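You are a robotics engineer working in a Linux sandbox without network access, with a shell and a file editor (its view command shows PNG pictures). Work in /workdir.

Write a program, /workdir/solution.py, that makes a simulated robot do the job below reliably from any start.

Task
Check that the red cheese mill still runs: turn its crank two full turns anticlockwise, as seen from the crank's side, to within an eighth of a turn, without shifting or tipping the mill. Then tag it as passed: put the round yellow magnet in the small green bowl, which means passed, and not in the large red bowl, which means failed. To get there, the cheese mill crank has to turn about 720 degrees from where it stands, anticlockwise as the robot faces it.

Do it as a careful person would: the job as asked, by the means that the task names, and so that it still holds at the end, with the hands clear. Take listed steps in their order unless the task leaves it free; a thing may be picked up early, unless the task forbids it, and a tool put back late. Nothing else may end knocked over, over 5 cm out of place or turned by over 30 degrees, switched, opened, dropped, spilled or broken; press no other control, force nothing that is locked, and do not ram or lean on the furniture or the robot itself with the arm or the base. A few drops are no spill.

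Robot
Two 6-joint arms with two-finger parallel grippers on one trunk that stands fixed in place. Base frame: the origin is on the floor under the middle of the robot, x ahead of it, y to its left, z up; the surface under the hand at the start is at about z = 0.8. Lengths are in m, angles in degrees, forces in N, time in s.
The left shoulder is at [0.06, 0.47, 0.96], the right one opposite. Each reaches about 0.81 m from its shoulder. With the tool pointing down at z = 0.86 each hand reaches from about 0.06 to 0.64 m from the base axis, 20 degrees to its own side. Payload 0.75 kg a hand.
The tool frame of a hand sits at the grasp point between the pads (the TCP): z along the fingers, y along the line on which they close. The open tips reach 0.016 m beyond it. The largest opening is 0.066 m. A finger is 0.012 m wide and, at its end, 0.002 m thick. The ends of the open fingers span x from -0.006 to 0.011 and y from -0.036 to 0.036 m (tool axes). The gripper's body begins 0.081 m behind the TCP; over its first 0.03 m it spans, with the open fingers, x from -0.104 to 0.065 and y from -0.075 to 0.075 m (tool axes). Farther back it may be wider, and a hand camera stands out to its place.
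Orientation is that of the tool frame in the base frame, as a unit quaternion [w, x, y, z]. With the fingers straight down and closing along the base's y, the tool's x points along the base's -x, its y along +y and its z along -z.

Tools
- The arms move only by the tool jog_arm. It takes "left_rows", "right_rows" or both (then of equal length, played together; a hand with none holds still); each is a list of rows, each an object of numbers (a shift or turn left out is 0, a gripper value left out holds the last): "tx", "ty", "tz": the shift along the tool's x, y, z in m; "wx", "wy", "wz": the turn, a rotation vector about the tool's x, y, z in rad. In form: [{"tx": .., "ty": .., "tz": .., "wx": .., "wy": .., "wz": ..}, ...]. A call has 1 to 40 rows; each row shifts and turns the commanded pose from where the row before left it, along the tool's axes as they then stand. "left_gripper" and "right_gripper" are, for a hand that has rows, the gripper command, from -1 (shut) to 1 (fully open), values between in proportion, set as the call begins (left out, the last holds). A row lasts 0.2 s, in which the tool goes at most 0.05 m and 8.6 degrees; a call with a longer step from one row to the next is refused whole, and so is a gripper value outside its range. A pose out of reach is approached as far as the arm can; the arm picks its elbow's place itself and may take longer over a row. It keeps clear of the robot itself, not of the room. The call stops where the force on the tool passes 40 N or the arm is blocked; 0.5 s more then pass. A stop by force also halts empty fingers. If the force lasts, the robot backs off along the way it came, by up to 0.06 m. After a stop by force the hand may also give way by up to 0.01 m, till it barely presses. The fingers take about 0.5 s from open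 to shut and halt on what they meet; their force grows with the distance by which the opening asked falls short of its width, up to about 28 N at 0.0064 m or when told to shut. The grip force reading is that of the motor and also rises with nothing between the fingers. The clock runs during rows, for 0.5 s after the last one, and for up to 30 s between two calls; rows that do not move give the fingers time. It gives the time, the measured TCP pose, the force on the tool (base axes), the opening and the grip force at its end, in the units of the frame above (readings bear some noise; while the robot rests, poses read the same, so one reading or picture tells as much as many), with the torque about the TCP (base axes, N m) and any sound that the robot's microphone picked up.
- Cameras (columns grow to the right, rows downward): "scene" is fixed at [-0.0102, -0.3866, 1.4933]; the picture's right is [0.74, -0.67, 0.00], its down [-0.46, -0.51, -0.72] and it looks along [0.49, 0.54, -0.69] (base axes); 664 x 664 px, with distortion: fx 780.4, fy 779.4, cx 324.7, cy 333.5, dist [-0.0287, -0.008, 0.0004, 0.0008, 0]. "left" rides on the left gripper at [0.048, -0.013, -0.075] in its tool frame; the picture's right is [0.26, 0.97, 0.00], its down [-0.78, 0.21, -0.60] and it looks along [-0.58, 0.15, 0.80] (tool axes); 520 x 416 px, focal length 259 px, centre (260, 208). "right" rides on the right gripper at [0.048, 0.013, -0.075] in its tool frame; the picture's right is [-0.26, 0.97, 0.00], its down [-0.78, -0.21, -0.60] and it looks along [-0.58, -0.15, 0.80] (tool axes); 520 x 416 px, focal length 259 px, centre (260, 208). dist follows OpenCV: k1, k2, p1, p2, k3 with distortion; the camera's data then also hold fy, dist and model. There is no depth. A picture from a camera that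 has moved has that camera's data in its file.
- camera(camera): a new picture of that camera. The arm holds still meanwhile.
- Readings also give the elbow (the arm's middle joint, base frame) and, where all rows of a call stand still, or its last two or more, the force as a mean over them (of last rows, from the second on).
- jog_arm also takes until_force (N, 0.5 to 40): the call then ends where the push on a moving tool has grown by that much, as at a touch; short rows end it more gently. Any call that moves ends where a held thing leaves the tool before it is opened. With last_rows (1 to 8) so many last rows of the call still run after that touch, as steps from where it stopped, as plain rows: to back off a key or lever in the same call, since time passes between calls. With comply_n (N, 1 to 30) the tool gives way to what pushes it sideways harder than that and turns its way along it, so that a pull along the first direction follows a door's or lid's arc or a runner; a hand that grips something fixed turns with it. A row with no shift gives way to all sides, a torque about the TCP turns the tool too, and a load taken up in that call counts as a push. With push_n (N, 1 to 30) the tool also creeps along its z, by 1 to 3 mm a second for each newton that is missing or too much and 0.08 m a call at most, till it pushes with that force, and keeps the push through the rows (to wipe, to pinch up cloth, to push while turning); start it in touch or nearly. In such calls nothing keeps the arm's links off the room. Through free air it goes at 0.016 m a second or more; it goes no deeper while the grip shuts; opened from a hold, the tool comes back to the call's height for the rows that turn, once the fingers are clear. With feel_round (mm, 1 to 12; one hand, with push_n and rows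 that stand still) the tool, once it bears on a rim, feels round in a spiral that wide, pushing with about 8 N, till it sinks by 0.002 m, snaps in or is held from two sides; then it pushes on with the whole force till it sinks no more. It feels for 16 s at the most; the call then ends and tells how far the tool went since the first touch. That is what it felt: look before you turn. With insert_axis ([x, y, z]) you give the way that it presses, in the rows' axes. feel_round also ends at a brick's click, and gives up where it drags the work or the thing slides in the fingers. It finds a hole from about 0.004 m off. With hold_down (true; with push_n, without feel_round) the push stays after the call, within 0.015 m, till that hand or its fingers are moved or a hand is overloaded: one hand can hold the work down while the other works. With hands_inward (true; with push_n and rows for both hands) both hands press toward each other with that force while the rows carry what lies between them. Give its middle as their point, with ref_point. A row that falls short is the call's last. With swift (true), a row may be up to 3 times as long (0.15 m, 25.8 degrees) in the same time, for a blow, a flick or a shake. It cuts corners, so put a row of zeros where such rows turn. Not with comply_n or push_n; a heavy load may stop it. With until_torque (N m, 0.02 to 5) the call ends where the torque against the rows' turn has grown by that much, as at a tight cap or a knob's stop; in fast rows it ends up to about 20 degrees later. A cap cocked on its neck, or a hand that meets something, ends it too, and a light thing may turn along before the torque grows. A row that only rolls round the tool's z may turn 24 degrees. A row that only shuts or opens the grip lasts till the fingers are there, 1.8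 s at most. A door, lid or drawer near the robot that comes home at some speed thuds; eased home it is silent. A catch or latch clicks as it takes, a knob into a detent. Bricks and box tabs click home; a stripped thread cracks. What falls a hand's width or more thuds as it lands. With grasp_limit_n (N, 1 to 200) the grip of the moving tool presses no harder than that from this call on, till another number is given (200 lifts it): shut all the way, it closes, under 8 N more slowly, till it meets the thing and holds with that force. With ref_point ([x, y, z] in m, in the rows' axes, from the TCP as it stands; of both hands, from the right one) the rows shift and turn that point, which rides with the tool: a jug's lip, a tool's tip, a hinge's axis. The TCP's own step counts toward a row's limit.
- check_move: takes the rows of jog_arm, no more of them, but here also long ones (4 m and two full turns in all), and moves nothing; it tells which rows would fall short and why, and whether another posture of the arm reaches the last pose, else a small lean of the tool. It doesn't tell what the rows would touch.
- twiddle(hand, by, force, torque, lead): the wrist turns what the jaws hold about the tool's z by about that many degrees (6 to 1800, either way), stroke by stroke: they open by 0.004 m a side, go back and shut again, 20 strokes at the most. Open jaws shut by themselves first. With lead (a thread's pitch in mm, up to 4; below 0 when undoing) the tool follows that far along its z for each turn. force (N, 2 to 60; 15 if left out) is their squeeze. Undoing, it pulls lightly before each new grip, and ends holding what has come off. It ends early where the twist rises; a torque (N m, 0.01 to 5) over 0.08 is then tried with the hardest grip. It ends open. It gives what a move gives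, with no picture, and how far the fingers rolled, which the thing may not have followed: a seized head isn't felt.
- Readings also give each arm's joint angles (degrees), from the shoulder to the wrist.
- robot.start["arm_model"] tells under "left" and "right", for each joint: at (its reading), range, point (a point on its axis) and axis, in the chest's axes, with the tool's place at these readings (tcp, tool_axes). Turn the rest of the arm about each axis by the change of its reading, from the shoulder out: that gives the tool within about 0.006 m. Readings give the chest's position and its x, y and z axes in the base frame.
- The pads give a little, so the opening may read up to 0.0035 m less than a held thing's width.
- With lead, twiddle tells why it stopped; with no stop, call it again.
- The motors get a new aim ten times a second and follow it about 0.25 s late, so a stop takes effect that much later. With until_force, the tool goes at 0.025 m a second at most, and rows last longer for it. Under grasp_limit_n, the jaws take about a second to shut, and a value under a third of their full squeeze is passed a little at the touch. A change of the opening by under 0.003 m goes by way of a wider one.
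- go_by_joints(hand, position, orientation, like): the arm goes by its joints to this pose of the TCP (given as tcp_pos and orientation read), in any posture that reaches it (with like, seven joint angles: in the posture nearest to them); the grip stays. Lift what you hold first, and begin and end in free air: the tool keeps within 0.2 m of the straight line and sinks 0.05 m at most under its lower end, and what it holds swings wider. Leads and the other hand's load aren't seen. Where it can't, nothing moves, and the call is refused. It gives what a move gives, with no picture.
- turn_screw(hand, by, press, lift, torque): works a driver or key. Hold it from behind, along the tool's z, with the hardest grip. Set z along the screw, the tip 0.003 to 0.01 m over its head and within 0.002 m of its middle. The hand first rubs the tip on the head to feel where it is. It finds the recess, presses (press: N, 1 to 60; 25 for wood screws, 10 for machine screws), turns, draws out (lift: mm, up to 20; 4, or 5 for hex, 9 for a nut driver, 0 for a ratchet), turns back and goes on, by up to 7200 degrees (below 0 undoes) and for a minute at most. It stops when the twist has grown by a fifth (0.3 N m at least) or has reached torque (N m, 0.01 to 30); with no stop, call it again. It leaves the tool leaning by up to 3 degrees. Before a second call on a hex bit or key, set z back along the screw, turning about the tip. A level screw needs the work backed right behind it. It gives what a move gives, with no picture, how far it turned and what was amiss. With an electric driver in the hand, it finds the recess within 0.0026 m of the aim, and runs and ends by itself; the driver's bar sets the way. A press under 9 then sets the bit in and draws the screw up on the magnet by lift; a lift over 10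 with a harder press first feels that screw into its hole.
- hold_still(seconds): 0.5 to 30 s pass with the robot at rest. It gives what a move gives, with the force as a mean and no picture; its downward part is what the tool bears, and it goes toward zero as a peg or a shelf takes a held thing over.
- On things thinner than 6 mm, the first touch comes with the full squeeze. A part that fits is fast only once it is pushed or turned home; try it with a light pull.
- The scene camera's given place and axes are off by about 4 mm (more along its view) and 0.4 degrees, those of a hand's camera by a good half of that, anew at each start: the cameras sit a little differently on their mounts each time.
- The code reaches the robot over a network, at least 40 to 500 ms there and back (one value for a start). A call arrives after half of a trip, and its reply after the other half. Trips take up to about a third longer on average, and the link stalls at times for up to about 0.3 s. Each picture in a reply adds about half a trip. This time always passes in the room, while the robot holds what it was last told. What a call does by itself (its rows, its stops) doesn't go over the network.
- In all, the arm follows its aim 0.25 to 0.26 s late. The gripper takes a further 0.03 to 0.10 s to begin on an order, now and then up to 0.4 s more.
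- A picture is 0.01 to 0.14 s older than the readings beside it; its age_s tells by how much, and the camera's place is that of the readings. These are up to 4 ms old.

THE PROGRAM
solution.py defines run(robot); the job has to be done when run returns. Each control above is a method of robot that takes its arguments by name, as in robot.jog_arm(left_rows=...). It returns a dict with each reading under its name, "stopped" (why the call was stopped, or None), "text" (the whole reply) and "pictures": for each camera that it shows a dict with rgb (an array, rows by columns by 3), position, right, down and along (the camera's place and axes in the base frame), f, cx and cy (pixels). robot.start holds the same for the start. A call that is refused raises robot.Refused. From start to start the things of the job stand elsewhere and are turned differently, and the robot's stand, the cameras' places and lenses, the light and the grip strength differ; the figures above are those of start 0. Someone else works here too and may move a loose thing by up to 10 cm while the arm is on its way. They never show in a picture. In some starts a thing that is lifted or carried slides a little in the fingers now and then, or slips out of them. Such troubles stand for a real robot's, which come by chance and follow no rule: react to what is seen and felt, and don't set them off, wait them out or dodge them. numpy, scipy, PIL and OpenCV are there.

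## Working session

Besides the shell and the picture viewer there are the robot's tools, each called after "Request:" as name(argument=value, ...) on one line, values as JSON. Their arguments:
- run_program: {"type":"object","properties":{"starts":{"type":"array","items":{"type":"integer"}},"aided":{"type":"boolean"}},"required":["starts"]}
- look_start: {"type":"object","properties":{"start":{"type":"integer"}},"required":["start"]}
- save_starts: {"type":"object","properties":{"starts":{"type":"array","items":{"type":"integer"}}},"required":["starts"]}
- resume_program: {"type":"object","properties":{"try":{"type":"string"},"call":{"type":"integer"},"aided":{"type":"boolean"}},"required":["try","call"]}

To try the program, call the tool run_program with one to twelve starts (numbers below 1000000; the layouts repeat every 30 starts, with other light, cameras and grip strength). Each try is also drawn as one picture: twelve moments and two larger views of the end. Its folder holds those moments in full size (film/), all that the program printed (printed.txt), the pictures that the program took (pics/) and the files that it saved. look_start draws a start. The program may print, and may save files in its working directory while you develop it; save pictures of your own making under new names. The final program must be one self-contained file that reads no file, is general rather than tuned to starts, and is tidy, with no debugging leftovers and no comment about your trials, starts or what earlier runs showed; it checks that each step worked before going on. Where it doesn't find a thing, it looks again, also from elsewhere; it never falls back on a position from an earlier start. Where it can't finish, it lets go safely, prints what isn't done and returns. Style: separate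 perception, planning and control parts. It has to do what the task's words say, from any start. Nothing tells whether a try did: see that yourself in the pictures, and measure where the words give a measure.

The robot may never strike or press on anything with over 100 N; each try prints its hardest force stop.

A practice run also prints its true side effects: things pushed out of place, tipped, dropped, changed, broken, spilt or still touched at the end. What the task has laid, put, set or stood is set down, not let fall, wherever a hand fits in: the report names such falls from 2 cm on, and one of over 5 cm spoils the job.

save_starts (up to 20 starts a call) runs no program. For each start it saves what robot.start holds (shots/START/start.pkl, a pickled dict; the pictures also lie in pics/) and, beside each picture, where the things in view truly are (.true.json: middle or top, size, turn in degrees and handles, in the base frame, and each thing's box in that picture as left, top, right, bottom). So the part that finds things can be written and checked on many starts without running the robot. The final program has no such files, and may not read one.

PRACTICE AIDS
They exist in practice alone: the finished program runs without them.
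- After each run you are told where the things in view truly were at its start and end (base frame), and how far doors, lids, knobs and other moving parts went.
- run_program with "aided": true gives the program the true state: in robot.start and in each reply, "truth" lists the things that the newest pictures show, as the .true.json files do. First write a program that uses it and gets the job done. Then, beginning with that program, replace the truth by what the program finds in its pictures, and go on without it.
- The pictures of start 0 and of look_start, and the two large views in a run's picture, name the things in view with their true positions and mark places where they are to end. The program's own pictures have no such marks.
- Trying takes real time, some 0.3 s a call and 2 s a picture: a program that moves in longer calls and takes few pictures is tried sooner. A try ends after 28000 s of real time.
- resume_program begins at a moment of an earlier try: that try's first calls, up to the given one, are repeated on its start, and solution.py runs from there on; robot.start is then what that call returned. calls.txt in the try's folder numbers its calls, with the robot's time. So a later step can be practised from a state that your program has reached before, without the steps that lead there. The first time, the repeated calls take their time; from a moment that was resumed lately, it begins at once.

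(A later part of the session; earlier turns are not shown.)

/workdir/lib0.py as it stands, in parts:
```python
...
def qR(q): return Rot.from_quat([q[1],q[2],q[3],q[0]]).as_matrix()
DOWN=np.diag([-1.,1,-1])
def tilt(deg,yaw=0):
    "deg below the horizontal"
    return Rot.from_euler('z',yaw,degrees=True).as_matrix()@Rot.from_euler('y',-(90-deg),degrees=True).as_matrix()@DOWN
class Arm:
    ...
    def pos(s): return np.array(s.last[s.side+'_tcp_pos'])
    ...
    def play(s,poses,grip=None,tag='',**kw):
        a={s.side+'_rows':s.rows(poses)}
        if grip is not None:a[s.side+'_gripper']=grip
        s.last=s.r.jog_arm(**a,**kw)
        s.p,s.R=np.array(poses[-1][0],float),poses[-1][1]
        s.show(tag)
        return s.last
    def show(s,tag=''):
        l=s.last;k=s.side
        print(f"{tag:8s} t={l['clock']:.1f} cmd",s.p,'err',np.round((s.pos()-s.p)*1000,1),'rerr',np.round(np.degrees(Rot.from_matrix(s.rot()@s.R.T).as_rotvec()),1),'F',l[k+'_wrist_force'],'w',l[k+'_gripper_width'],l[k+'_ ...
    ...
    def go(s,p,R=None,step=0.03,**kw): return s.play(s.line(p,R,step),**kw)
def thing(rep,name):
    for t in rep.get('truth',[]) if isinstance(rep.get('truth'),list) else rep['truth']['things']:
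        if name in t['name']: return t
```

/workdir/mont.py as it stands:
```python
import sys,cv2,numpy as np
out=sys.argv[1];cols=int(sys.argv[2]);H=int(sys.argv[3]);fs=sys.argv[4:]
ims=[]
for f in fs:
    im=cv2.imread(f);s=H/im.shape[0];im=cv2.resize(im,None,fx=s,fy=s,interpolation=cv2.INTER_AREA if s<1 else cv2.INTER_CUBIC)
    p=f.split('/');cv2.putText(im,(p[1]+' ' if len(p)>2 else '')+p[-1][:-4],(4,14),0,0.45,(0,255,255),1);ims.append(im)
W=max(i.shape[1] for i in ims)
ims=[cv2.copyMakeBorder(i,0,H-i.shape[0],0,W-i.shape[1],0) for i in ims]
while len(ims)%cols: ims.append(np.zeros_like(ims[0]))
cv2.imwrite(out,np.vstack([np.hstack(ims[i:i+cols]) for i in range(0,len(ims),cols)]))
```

View /workdir/v.png

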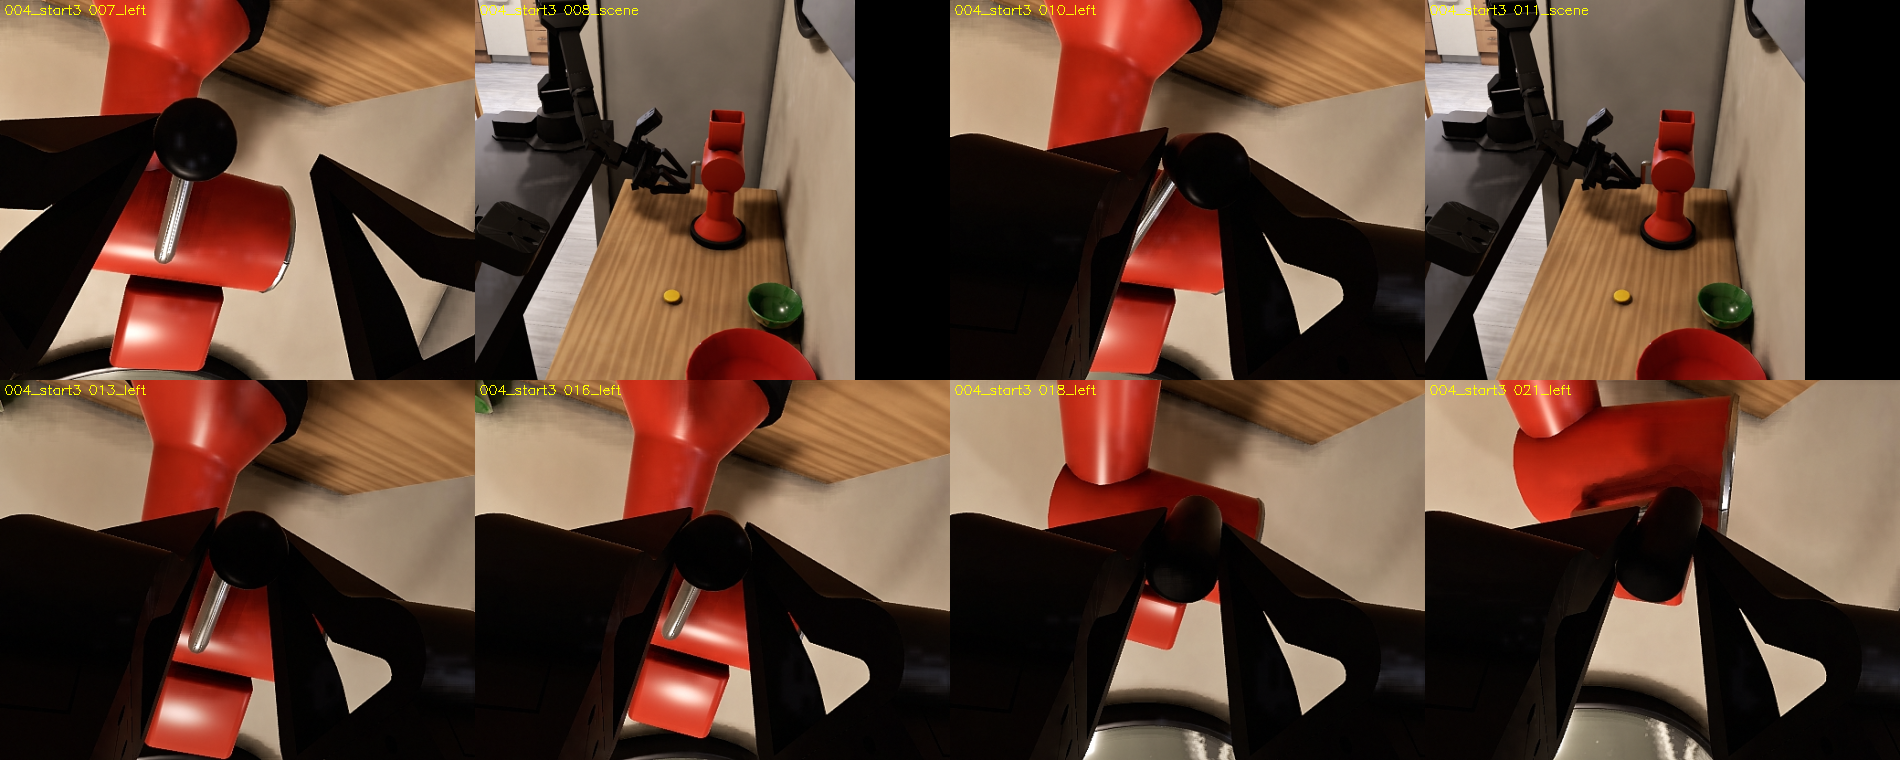

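View /workdir/runs/004_start3/film.png

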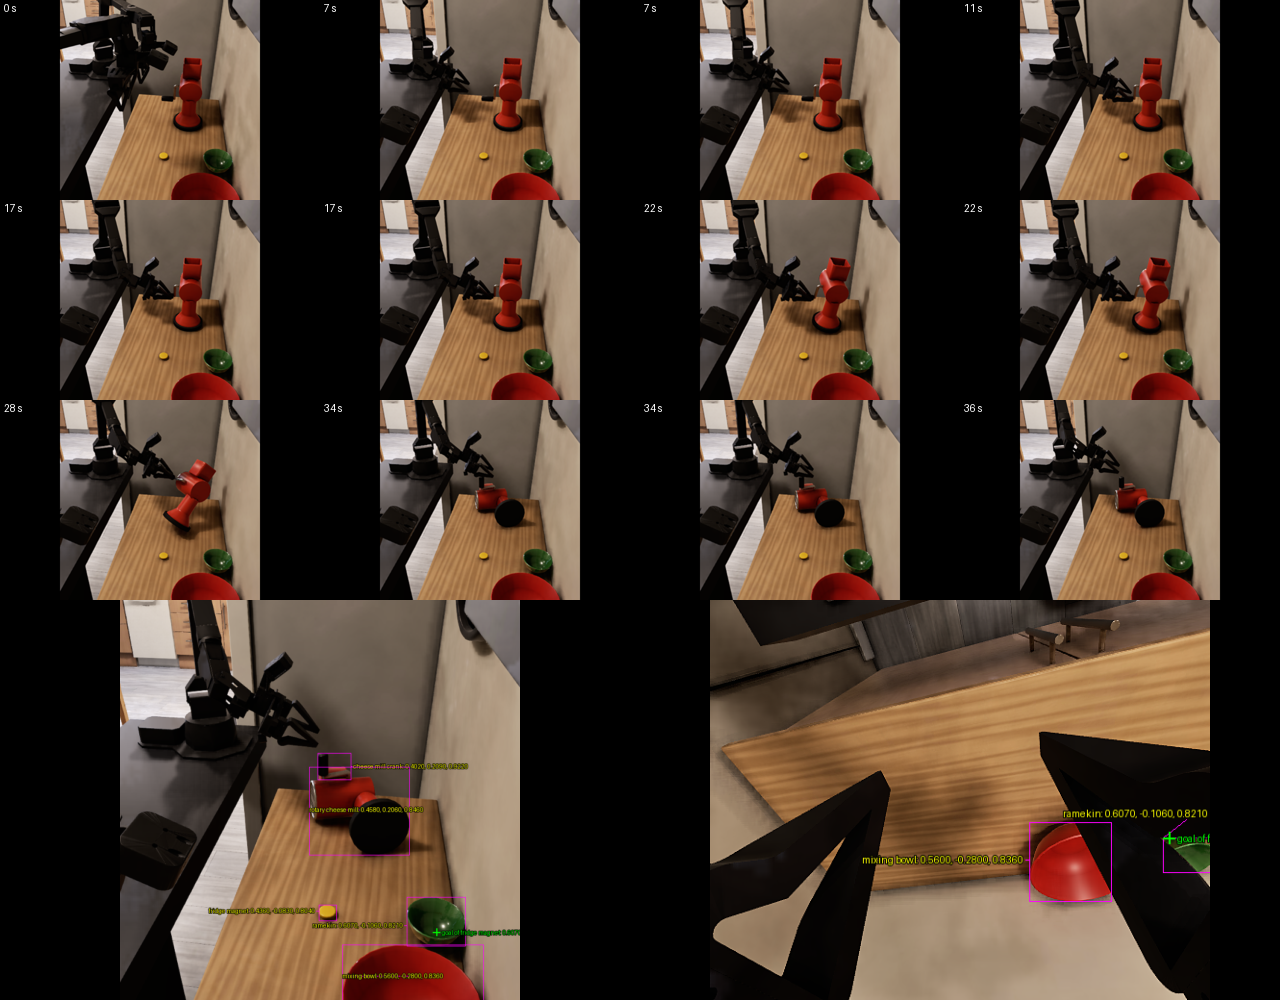

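```bash
cd /workdir; cat > exp.py <<'E'
def run(robot):
    L=Arm(robot,'left');Rr=Arm(robot,'right')
    c=thing(robot.start,'crank');h=np.array(c['handles'][0])+[0,-0.015,0.003]
    def tr(pic=False):
        r=robot.camera(camera='left') if pic else L.last
        c=thing(r,'crank');m=thing(r,'rotary')
        print('    true',c['now'],c['handles'],'read-true',np.round((L.pos()-c['handles'][0])*1000),m['centre'],m['yaw'],m['tilt'])
    r=Rr.go([0.25,-0.4,1.05],DOWN)
    L.go([0.28,0.15,1.0],DOWN)
    T=tilt(15)
    L.go(h+[-0.10,0,0.04],T)
    L.go(h+[-0.05,0,0.01],T)
    L.go(h+[-0.004,0,0.004],T,step=0.01);tr(1)
    L.play([(L.p,L.R)]*6,grip=-1,grasp_limit_n=10);tr(1)
    X=lambda a:Rot.from_euler('x',-a,degrees=True).as_matrix()
    for a in (10,20,30,0):
        L.go(L.p,X(a)@T,tag='roll%d'%a);tr(1)
    L.play([(L.p,L.R)]*4,grip=-0.1);tr(1)
    c0=L.p+[0,0,0.06]
    for k in range(6):
        an=k*15+np.arange(1,4)*5
        r=L.play([(c0+0.06*np.array([0,-np.sin(np.radians(a)),-np.cos(np.radians(a))]),X(a*0.7)@T) for a in an],tag=str(an[-1]))
        tr(k%2)
        if L.last['stopped']:break
    L.play([(L.p,L.R)]*4,grip=1);tr()
    L.go(L.p+[-0.06,0,0.02]);tr(1)
E
cat lib0.py exp.py > solution.py
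```

```text
(no output)
```

Request:
run_program(starts=[3], aided=true)

```text
start 3: the program ran to its end; ended at 41 s after 30 calls; force stops 0; side effects: none; picture: runs/005_start3/film.png
truly, at the start (base frame, m): cheese mill crank middle [0.432, 0.15, 0.9], turned to -0.0 degrees (shut 0.0, open 360.0); fridge magnet middle [0.436, -0.083, 0.804], turned -51.0 degrees; ramekin middle [0.607, -0.106, 0.821], turned -18.0 degrees; rotary cheese mill middle [0.51, 0.144, 0.923], turned -180.0 degrees; mixing bowl middle [0.56, -0.28, 0.836], turned 90.0 degrees
truly, at the end (base frame, m): cheese mill crank middle [0.432, 0.112, 0.918], turned to 52.2 degrees (shut 0.0, open 360.0); fridge magnet middle [0.436, -0.083, 0.804], turned -51.0 degrees; ramekin middle [0.607, -0.106, 0.821], turned -18.0 degrees; rotary cheese mill middle [0.51, 0.144, 0.923], turned -180.0 degrees; mixing bowl middle [0.56, -0.28, 0.836], turned 90.0 degrees
truly, parts that move: cheese mill crank turns from 0 (shut) to 360 (open) degrees: -0 at the start, -7.6 to 52.2 on the way, 52.2 at the end
0.5 -0.9] F [-0.1, -12.3, -0.1] w 0.0221 8.3  []
    true 5.5 [[0.422, 0.144, 0.888]] read-true [ -6. -17.   8.] [0.51, 0.144, 0.923] -180.0 0
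roll30   t=21.8 cmd [0.418 0.135 0.895] err [-2.1 -7.2 -0.1] rerr [ 5.  -0.1 -0.6] F [-1.1, -9.1, -0.7] w 0.0221 9.3  []
    true 5.4 [[0.422, 0.144, 0.888]] read-true [ -6. -16.   7.] [0.51, 0.144, 0.923] -180.0 0
roll0    t=24.2 cmd [0.418 0.135 0.895] err [0.4 2.  2.6] rerr [3.7 0.5 0.8] F [-4.7, 14.9, 3.0] w 0.0224 9.1  []
    true -7.6 [[0.422, 0.158, 0.889]] read-true [ -4. -21.   9.] [0.51, 0.144, 0.923] -180.0 0
         t=26.5 cmd [0.418 0.135 0.895] err [ 0.  -0.7  4.1] rerr [4.1 0.3 0.5] F [-0.9, 0.0, 0.6] w 0.0301 0.1  []
    true -7.6 [[0.422, 0.158, 0.889]] read-true [ -4. -24.  10.] [0.51, 0.144, 0.923] -180.0 0
15       t=28.5 cmd [0.418  0.1195 0.897 ] err [0.6 2.5 2.5] rerr [4.5 0.2 0.6] F [-5.8, 11.8, 3.8] w 0.0304 0.2  []
    true 5.0 [[0.422, 0.145, 0.888]] read-true [ -3. -23.  11.] [0.51, 0.144, 0.923] -180.0 0
30       t=30.0 cmd [0.418 0.105 0.903] err [1.6 2.9 1. ] rerr [4.6 0.2 0.7] F [-6.0, 10.9, 4.1] w 0.0304 0.0  []
    true 21.2 [[0.422, 0.128, 0.892]] read-true [ -2. -20.  12.] [0.51, 0.144, 0.923] -180.0 0
45       t=32.1 cmd [0.418  0.0926 0.9126] err [ 1.8  1.5 -2.1] rerr [4.6 0.4 0.8] F [-5.8, 13.0, 2.3] w 0.0305 0.8  []
    true 37.0 [[0.422, 0.114, 0.9]] read-true [ -2. -20.  10.] [0.51, 0.144, 0.923] -180.0 0
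60       t=33.5 cmd [0.418 0.083 0.925] err [ 2.6  2.7 -8.5] rerr [8.6 0.6 1. ] F [-5.0, 11.9, 0.7] w 0.0305 0.7  []
    true 47.8 [[0.422, 0.105, 0.908]] read-true [ -1. -19.   8.] [0.51, 0.144, 0.923] -180.0 0
75       t=35.2 cmd [0.418  0.077  0.9395] err [  2.7   7.  -21.3] rerr [18.4  0.7  1.1] F [-5.3, 10.0, 0.9] w 0.0305 0.6  []
    true 50.0 [[0.422, 0.104, 0.909]] read-true [ -1. -20.   9.] [0.51, 0.144, 0.923] -180.0 0
90       t=36.3 cmd [0.418 0.075 0.955] err [  3.2   7.4 -35.7] rerr [28.4  0.9  1. ] F [-5.2, 10.2, -0.5] w 0.0305 0.5  []
    true 52.0 [[0.422, 0.103, 0.911]] read-true [ -1. -21.   8.] [0.51, 0.144, 0.923] -180.0 0
         t=38.7 cmd [0.418 0.075 0.955] err [  2.2   4.9 -35. ] rerr [28.2  0.9  0.6] F [-2.8, 7.9, -1.1] w 0.0661 0.1  []
    true 52.2 [[0.422, 0.102, 0.911]] read-true [ -2. -22.   9.] [0.51, 0.144, 0.923] -180.0 0
         t=40.2 cmd [0.358 0.075 0.975] err [  6.8  -9.5 -43.5] rerr [28.3  1.   0.5] F [5.8, -13.5, -8.2] w 0.0661 0.1  []
    true 52.2 [[0.422, 0.102, 0.911]] read-true [-57. -36.  20.] [0.51, 0.144, 0.923] -180.0 0
```

```bash
cd /workdir; sed -n 4,16p runs/005_start3/printed.txt; python3 mont.py v.png 4 330 $(ls runs/005_start3/pics/*.png | tail -n +4 | head -8)
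```

```text
         t=8.7 cmd [0.372 0.135 0.901] err [-0.9  1.6  5.3] rerr [-0.1 -0.   0.3] F [-4.9, 11.2, 5.1] w 0.066 0.0  []
         t=10.6 cmd [0.418 0.135 0.895] err [-1.5  0.4  5. ] rerr [-0.4 -0.1  0.4] F [-7.0, 10.8, 6.1] w 0.066 0.1  []
    true -0.0 [[0.422, 0.15, 0.888]] read-true [ -6. -15.  12.] [0.51, 0.144, 0.923] -180.0 0
         t=16.2 cmd [0.418 0.135 0.895] err [-0.7 -1.1  4.6] rerr [-0.3 -0.   0. ] F [-6.1, 7.7, 5.0] w 0.0223 8.2  []
    true -3.5 [[0.422, 0.154, 0.888]] read-true [ -5. -20.  12.] [0.51, 0.144, 0.923] -180.0 0
roll10   t=18.1 cmd [0.418 0.135 0.895] err [-1.5 -7.2  3.5] rerr [ 0.3 -0.5 -0.5] F [-1.2, -8.2, 1.1] w 0.0223 8.3  []
    true 3.9 [[0.422, 0.146, 0.888]] read-true [ -6. -18.  10.] [0.51, 0.144, 0.923] -180.0 0
roll20   t=20.0 cmd [0.418 0.135 0.895] err [-1.9 -7.8  1. ] rerr [ 0.4 -0.5 -0.9] F [-0.1, -12.3, -0.1] w 0.0221 8.3  []
    true 5.5 [[0.422, 0.144, 0.888]] read-true [ -6. -17.   8.] [0.51, 0.144, 0.923] -180.0 0
roll30   t=21.8 cmd [0.418 0.135 0.895] err [-2.1 -7.2 -0.1] rerr [ 5.  -0.1 -0.6] F [-1.1, -9.1, -0.7] w 0.0221 9.3  []
    true 5.4 [[0.422, 0.144, 0.888]] read-true [ -6. -16.   7.] [0.51, 0.144, 0.923] -180.0 0
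roll0    t=24.2 cmd [0.418 0.135 0.895] err [0.4 2.  2.6] rerr [3.7 0.5 0.8] F [-4.7, 14.9, 3.0] w 0.0224 9.1  []
    true -7.6 [[0.422, 0.158, 0.889]] read-true [ -4. -21.   9.] [0.51, 0.144, 0.923] -180.0 0
```

View /workdir/v.png

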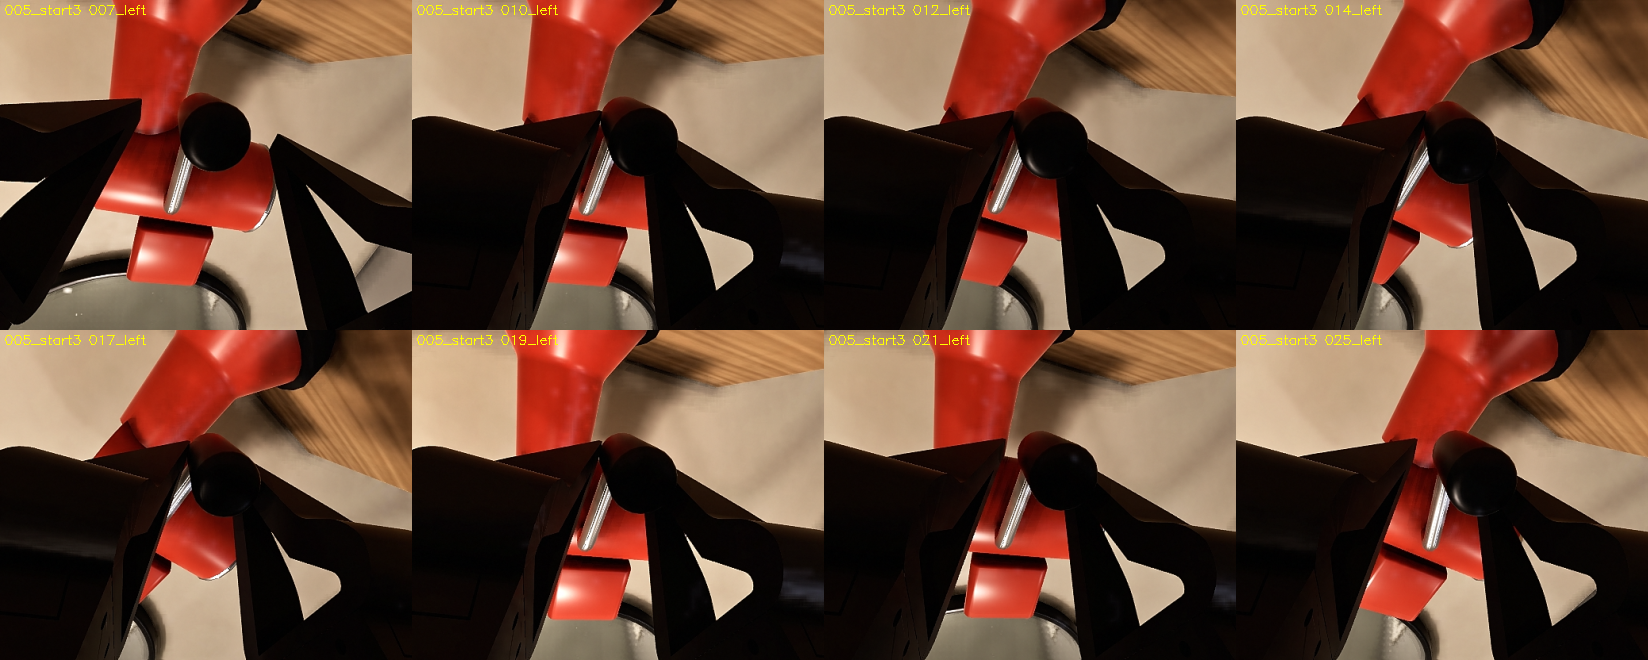

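```bash
cd /workdir; cat > kin0.py <<'E'
def unit(v):
    return np.asarray(v, float) / np.linalg.norm(v)

def turn(axis, angle):
    return Rot.from_rotvec(unit(axis) * np.radians(angle)).as_matrix()

def signed_angle(a, b, axis):
    a, b = a - axis * (a @ axis), b - axis * (b @ axis)
    return np.degrees(np.arctan2(np.cross(a, b) @ axis, a @ b))

def wrap(angle):
    return (np.asarray(angle) + 180.0) % 360.0 - 180.0

class Kinematics:
    """Forward and inverse kinematics of one arm, in the base frame."""
    JOINTS = [0, 1, 3, 4, 5, 6]

    def __init__(self, start, side):
        model = start["arm_model"][side]
        chest, origin = np.array(start["chest axes"]).T, np.array(start["chest position"])
        self.limits = np.array(model["range"])[self.JOINTS]
        self.points = np.array(model["point"])[self.JOINTS] @ chest.T + origin
        self.axes = np.array([unit(chest @ model["axis"][j]) for j in self.JOINTS])
        self.tcp = chest @ model["tcp"] + origin
        self.tool = Rot.from_matrix(chest @ np.array(model["tool_axes"]).T).as_matrix()
        at = np.array(model["at"])[self.JOINTS]
        self.points, self.axes, self.tcp, self.tool = self.chain(-at)
        self.shoulder, self.elbow, self.wrist = self.points[1], self.points[2], self.points[4]
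        self.upper = np.linalg.norm(self.elbow - self.shoulder)
        self.fore = np.linalg.norm(self.wrist - self.elbow)

    def chain(self, q):
        R, t = np.eye(3), np.zeros(3)
        steps = Rot.from_rotvec(self.axes * np.radians(q)[:, None]).as_matrix()
        points, axes = [], []
        for point, axis, step in zip(self.points, self.axes, steps):
            points.append(R @ point + t)
            axes.append(R @ axis)
            t = t + R @ (point - step @ point)
            R = R @ step
        return np.array(points), np.array(axes), R @ self.tcp + t, R @ self.tool

    def forward(self, q):
        return self.chain(q)[2:]

    def inverse(self, p, R, flipped):
        wrist = p + R @ self.tool.T @ (self.wrist - self.tcp)
        reach = wrist - self.shoulder
        cosine = (reach @ reach - self.upper ** 2 - self.fore ** 2) / (2 * self.upper * self.fore)
        if abs(cosine) > 1:
            return None
        a = self.axes
        ahead = np.cross(a[1], [0, 0, 1.0])
        q0 = signed_angle(ahead, reach, a[0])
        q2 = np.degrees(np.arccos(cosine)) - signed_angle(self.elbow - self.shoulder, self.wrist - self.elbow, a[2])
        bent = self.elbow + turn(a[2], q2) @ (self.wrist - self.elbow) - self.shoulder
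        q1 = signed_angle(bent, turn(a[0], -q0) @ reach, a[1])
        rest = (turn(a[0], q0) @ turn(a[1], q1) @ turn(a[2], q2)).T @ R @ self.tool.T
        q4 = np.degrees(np.arccos(np.clip(a[5] @ rest @ a[5], -1, 1))) * (-1 if flipped else 1)
        q3 = signed_angle(turn(a[4], q4) @ a[5], rest @ a[5], a[3])
        q5 = signed_angle(a[4], (turn(a[3], q3) @ turn(a[4], q4)).T @ rest @ a[4], a[5])
        return np.array([q0, q1, q2, q3, q4, q5])
E
cat > t.py <<'E'
exec(open('lib0.py').read());exec(open('kin0.py').read())
d=pickle.load(open('shots/3/start.pkl','rb'))
for side in ('left','right'):
    K=Kinematics(d,side);print(K.points,K.axes,K.tcp,K.tool,K.upper,K.fore,sep='\n')
    print(K.inverse(np.array(d[side+'_tcp_pos']),qR(d[side+'_orientation']),False),d[side+'_joint angles'])
K=Kinematics(d,'left')
print(K.inverse(np.array([0.3712, 0.1517, 0.9024]),qR([0.501, -0.002, 0.866, -0.002]),False))
X=lambda a:Rot.from_euler('x',-a,degrees=True).as_matrix()
for px,py in ((0.46,0.1),(0.46,0.2),(0.56,0.1),(0.56,0.2)):
  for th,ro in ((-90,-90),(0,0),(90,90),(90,-90),(180,0),(270,90)):
    p=np.array([px-0.038,py,0.948])+X(th)@[0,0,-0.06];R=tilt(10)@turn([0,0,1],-ro)
    q=K.inverse(p,R,True);print(px,py,th,ro,np.round(q),np.round(K.forward(q)[0]-p,4))
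E
python3 t.py
```

```text
[[0.0598 0.4702 0.9118]
 [0.0598 0.4702 0.9598]
 [0.1193 0.4703 1.2598]
 [0.1193 0.4702 1.4598]
 [0.1193 0.4702 1.5598]
 [0.1193 0.4703 1.6646]]
[[ 0.      0.     -1.    ]
 [-0.0005  1.      0.    ]
 [-0.0005  1.     -0.    ]
 [-0.0001  0.     -1.    ]
 [-0.0004  1.      0.    ]
 [-0.     -0.0001 -1.    ]]
[0.1192 0.4703 1.7596]
[[ 1.      0.0003 -0.0008]
 [-0.0003  1.      0.0001]
 [ 0.0008 -0.0001  1.    ]]
0.3058229120883259
0.30002225621451606
[52.1192 17.9407 78.4619  0.0454 84.3586 52.0461] [52.1, 18.0, 0.0, 78.5, 0.1, 84.3, 52.0]
[[ 0.0602 -0.4698  0.9117]
 [ 0.0602 -0.4698  0.9598]
 [ 0.1197 -0.4697  1.2598]
 [ 0.1198 -0.4698  1.4598]
 [ 0.1197 -0.4697  1.5599]
 [ 0.1197 -0.4698  1.6647]]
[[ 0.      0.      1.    ]
 [-0.0005  1.      0.    ]
 [-0.0005  1.     -0.    ]
 [ 0.0001  0.      1.    ]
 [-0.0005  1.      0.    ]
 [ 0.0001 -0.      1.    ]]
[ 0.1197 -0.4698  1.7597]
[[ 1.     -0.0014 -0.0007]
 [ 0.0014  1.     -0.    ]
 [ 0.0007  0.      1.    ]]
0.30584738525672045
0.30005691856187666
[51.6837 15.6163 72.0737  0.019  92.9065 51.545 ] [51.7, 15.7, 0.0, 72.0, 0.1, 93.0, 51.6]
[ 66.5543  17.8366 120.7671 -84.9564  52.8694 130.8457]
0.46 0.1 -90 -90 [  62.   21.  120.   74.  -65. -127.] [-0.0001  0.0001 -0.    ]
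0.46 0.1 0 0 [ 66.  37. 107.  76. -68. -36.] [-0.0001  0.     -0.    ]
0.46 0.1 90 90 [ 69.  36.  92.  85. -67.  37.] [-0.0001 -0.      0.    ]
0.46 0.1 90 -90 [  69.   36.   92.   85.  -67. -143.] [-0.0001  0.0001 -0.    ]
0.46 0.1 180 0 [ 66.  21. 105.  84. -65. -55.] [-0.0001  0.     -0.    ]
0.46 0.1 270 90 [ 62.  21. 120.  74. -65.  53.] [-0.0001 -0.      0.    ]
0.46 0.2 -90 -90 [  52.   11.  139.   60.  -63. -116.] [-0.0001  0.0001 -0.    ]
0.46 0.2 0 0 [ 59.  28. 128.  65. -68. -22.] [-0.0001 -0.     -0.    ]
0.46 0.2 90 90 [ 63.  24. 116.  76. -65.  50.] [-0.0001 -0.      0.    ]
0.46 0.2 90 -90 [  63.   24.  116.   76.  -65. -130.] [-0.0001  0.0001 -0.    ]
0.46 0.2 180 0 [ 59.   8. 126.  75. -60. -45.] [-0.0001  0.     -0.    ]
0.46 0.2 270 90 [ 52.  11. 139.  60. -63.  64.] [-0. -0.  0.]
0.56 0.1 -90 -90 [  49.   29.  106.   66.  -55. -131.] [-0.0001  0.0001 -0.    ]
0.56 0.1 0 0 [ 54.  43.  93.  70. -58. -41.] [-0.0001 -0.     -0.    ]
0.56 0.1 90 90 [ 58.  43.  78.  82. -58.  31.] [-0.0001 -0.      0.    ]
0.56 0.1 90 -90 [  58.   43.   78.   82.  -58. -149.] [-0.0001  0.0001 -0.    ]
0.56 0.1 180 0 [ 54.  29.  92.  80. -54. -60.] [-0.0001 -0.     -0.0001]
0.56 0.1 270 90 [ 49.  29. 106.  66. -55.  49.] [-0. -0.  0.]
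0.56 0.2 -90 -90 [  38.   20.  123.   50.  -53. -118.] [-0.      0.0001 -0.    ]
0.56 0.2 0 0 [ 46.  34. 113.  55. -59. -27.] [-0. -0. -0.]
0.56 0.2 90 90 [ 51.  31. 102.  69. -55.  46.] [-0. -0.  0.]
0.56 0.2 90 -90 [  51.   31.  102.   69.  -55. -134.] [-0.0001  0.0001 -0.    ]
0.56 0.2 180 0 [ 46.  17. 112.  67. -50. -47.] [-0.0001 -0.     -0.    ]
0.56 0.2 270 90 [ 38.  20. 123.  50. -53.  62.] [-0. -0.  0.]
```

```bash
cd /workdir; cat > exp.py <<'E'
def run(robot):
    L=Arm(robot,'left');Rr=Arm(robot,'right');K=Kinematics(robot.start,'left')
    c=thing(robot.start,'crank');pv=np.array(c['pivot']);log=[]
    def shot(cam,tag):
        r=robot.camera(camera=cam)
        log.append(dict(cam=cam,tag=tag,pic=r['pictures'][cam],truth=r['truth'],left=L.last,right=Rr.last))
    X=lambda a:Rot.from_euler('x',-a,degrees=True).as_matrix()
    Rr.go([0.22,-0.35,1.08],DOWN)
    L.go([0.2,0.25,1.12],DOWN)
    p=np.array([0.28,pv[1],1.06]);R=tilt(25)
    q=K.inverse(p,R,True);qq=Rot.from_matrix(R).as_quat()
    L.last=robot.go_by_joints(hand='left',position=list(p),orientation=[qq[3],*qq[:3]],like=[q[0],q[1],0,*q[2:]])
    print(L.last['left_joint angles'],q);L.p,L.R=p,R;L.show('flip')
    L.play([(p,R)]*2)
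    shot('scene','park')
    L.go([0.28,pv[1],0.96],tilt(25));shot('left','far')
    L.go(pv+[-0.12,0,-0.04],tilt(20));shot('left','mid')
    for th,ro in ((0,0),(45,45),(90,90),(90,-90),(135,-45),(180,0),(270,90),(270,-90)):
        L.go(pv+[-0.09,0,0]+X(th)@[0,0,-0.06],tilt(10)@turn([0,0,1],-ro) if abs(ro-(L.__dict__.get('ro',0)))<170 else tilt(10))
        L.go(pv+[-0.09,0,0]+X(th)@[0,0,-0.06],tilt(10)@turn([0,0,1],-ro));L.ro=ro;shot('left',f'c{th}_{ro}')
        if (th,ro) in((90,90),(180,0)):shot('scene',f'c{th}_{ro}')
    L.go([0.26,0.25,1.05],tilt(10))
    m=np.array(thing(robot.start,'magnet')['centre']);b=np.array(thing(robot.start,'ramekin')['centre'])
    for t,tl in ((m,70),(b,55)):
        yaw=np.degrees(np.arctan2(t[1]+0.47,t[0]-0.06));R=tilt(tl,yaw)
        Rr.go([Rr.p[0],Rr.p[1],1.02])
        if t is b or t[1]<0.05:
            for dd in (0.16,0.08):
                Rr.go(t-R[:,2]*dd,R);shot('right',f'{tl}_{dd}')
    shot('scene','bowl')
    pickle.dump(log,open('log.pkl','wb'))
E
cat lib0.py kin0.py exp.py > solution.py
```

```text
(no output)
```

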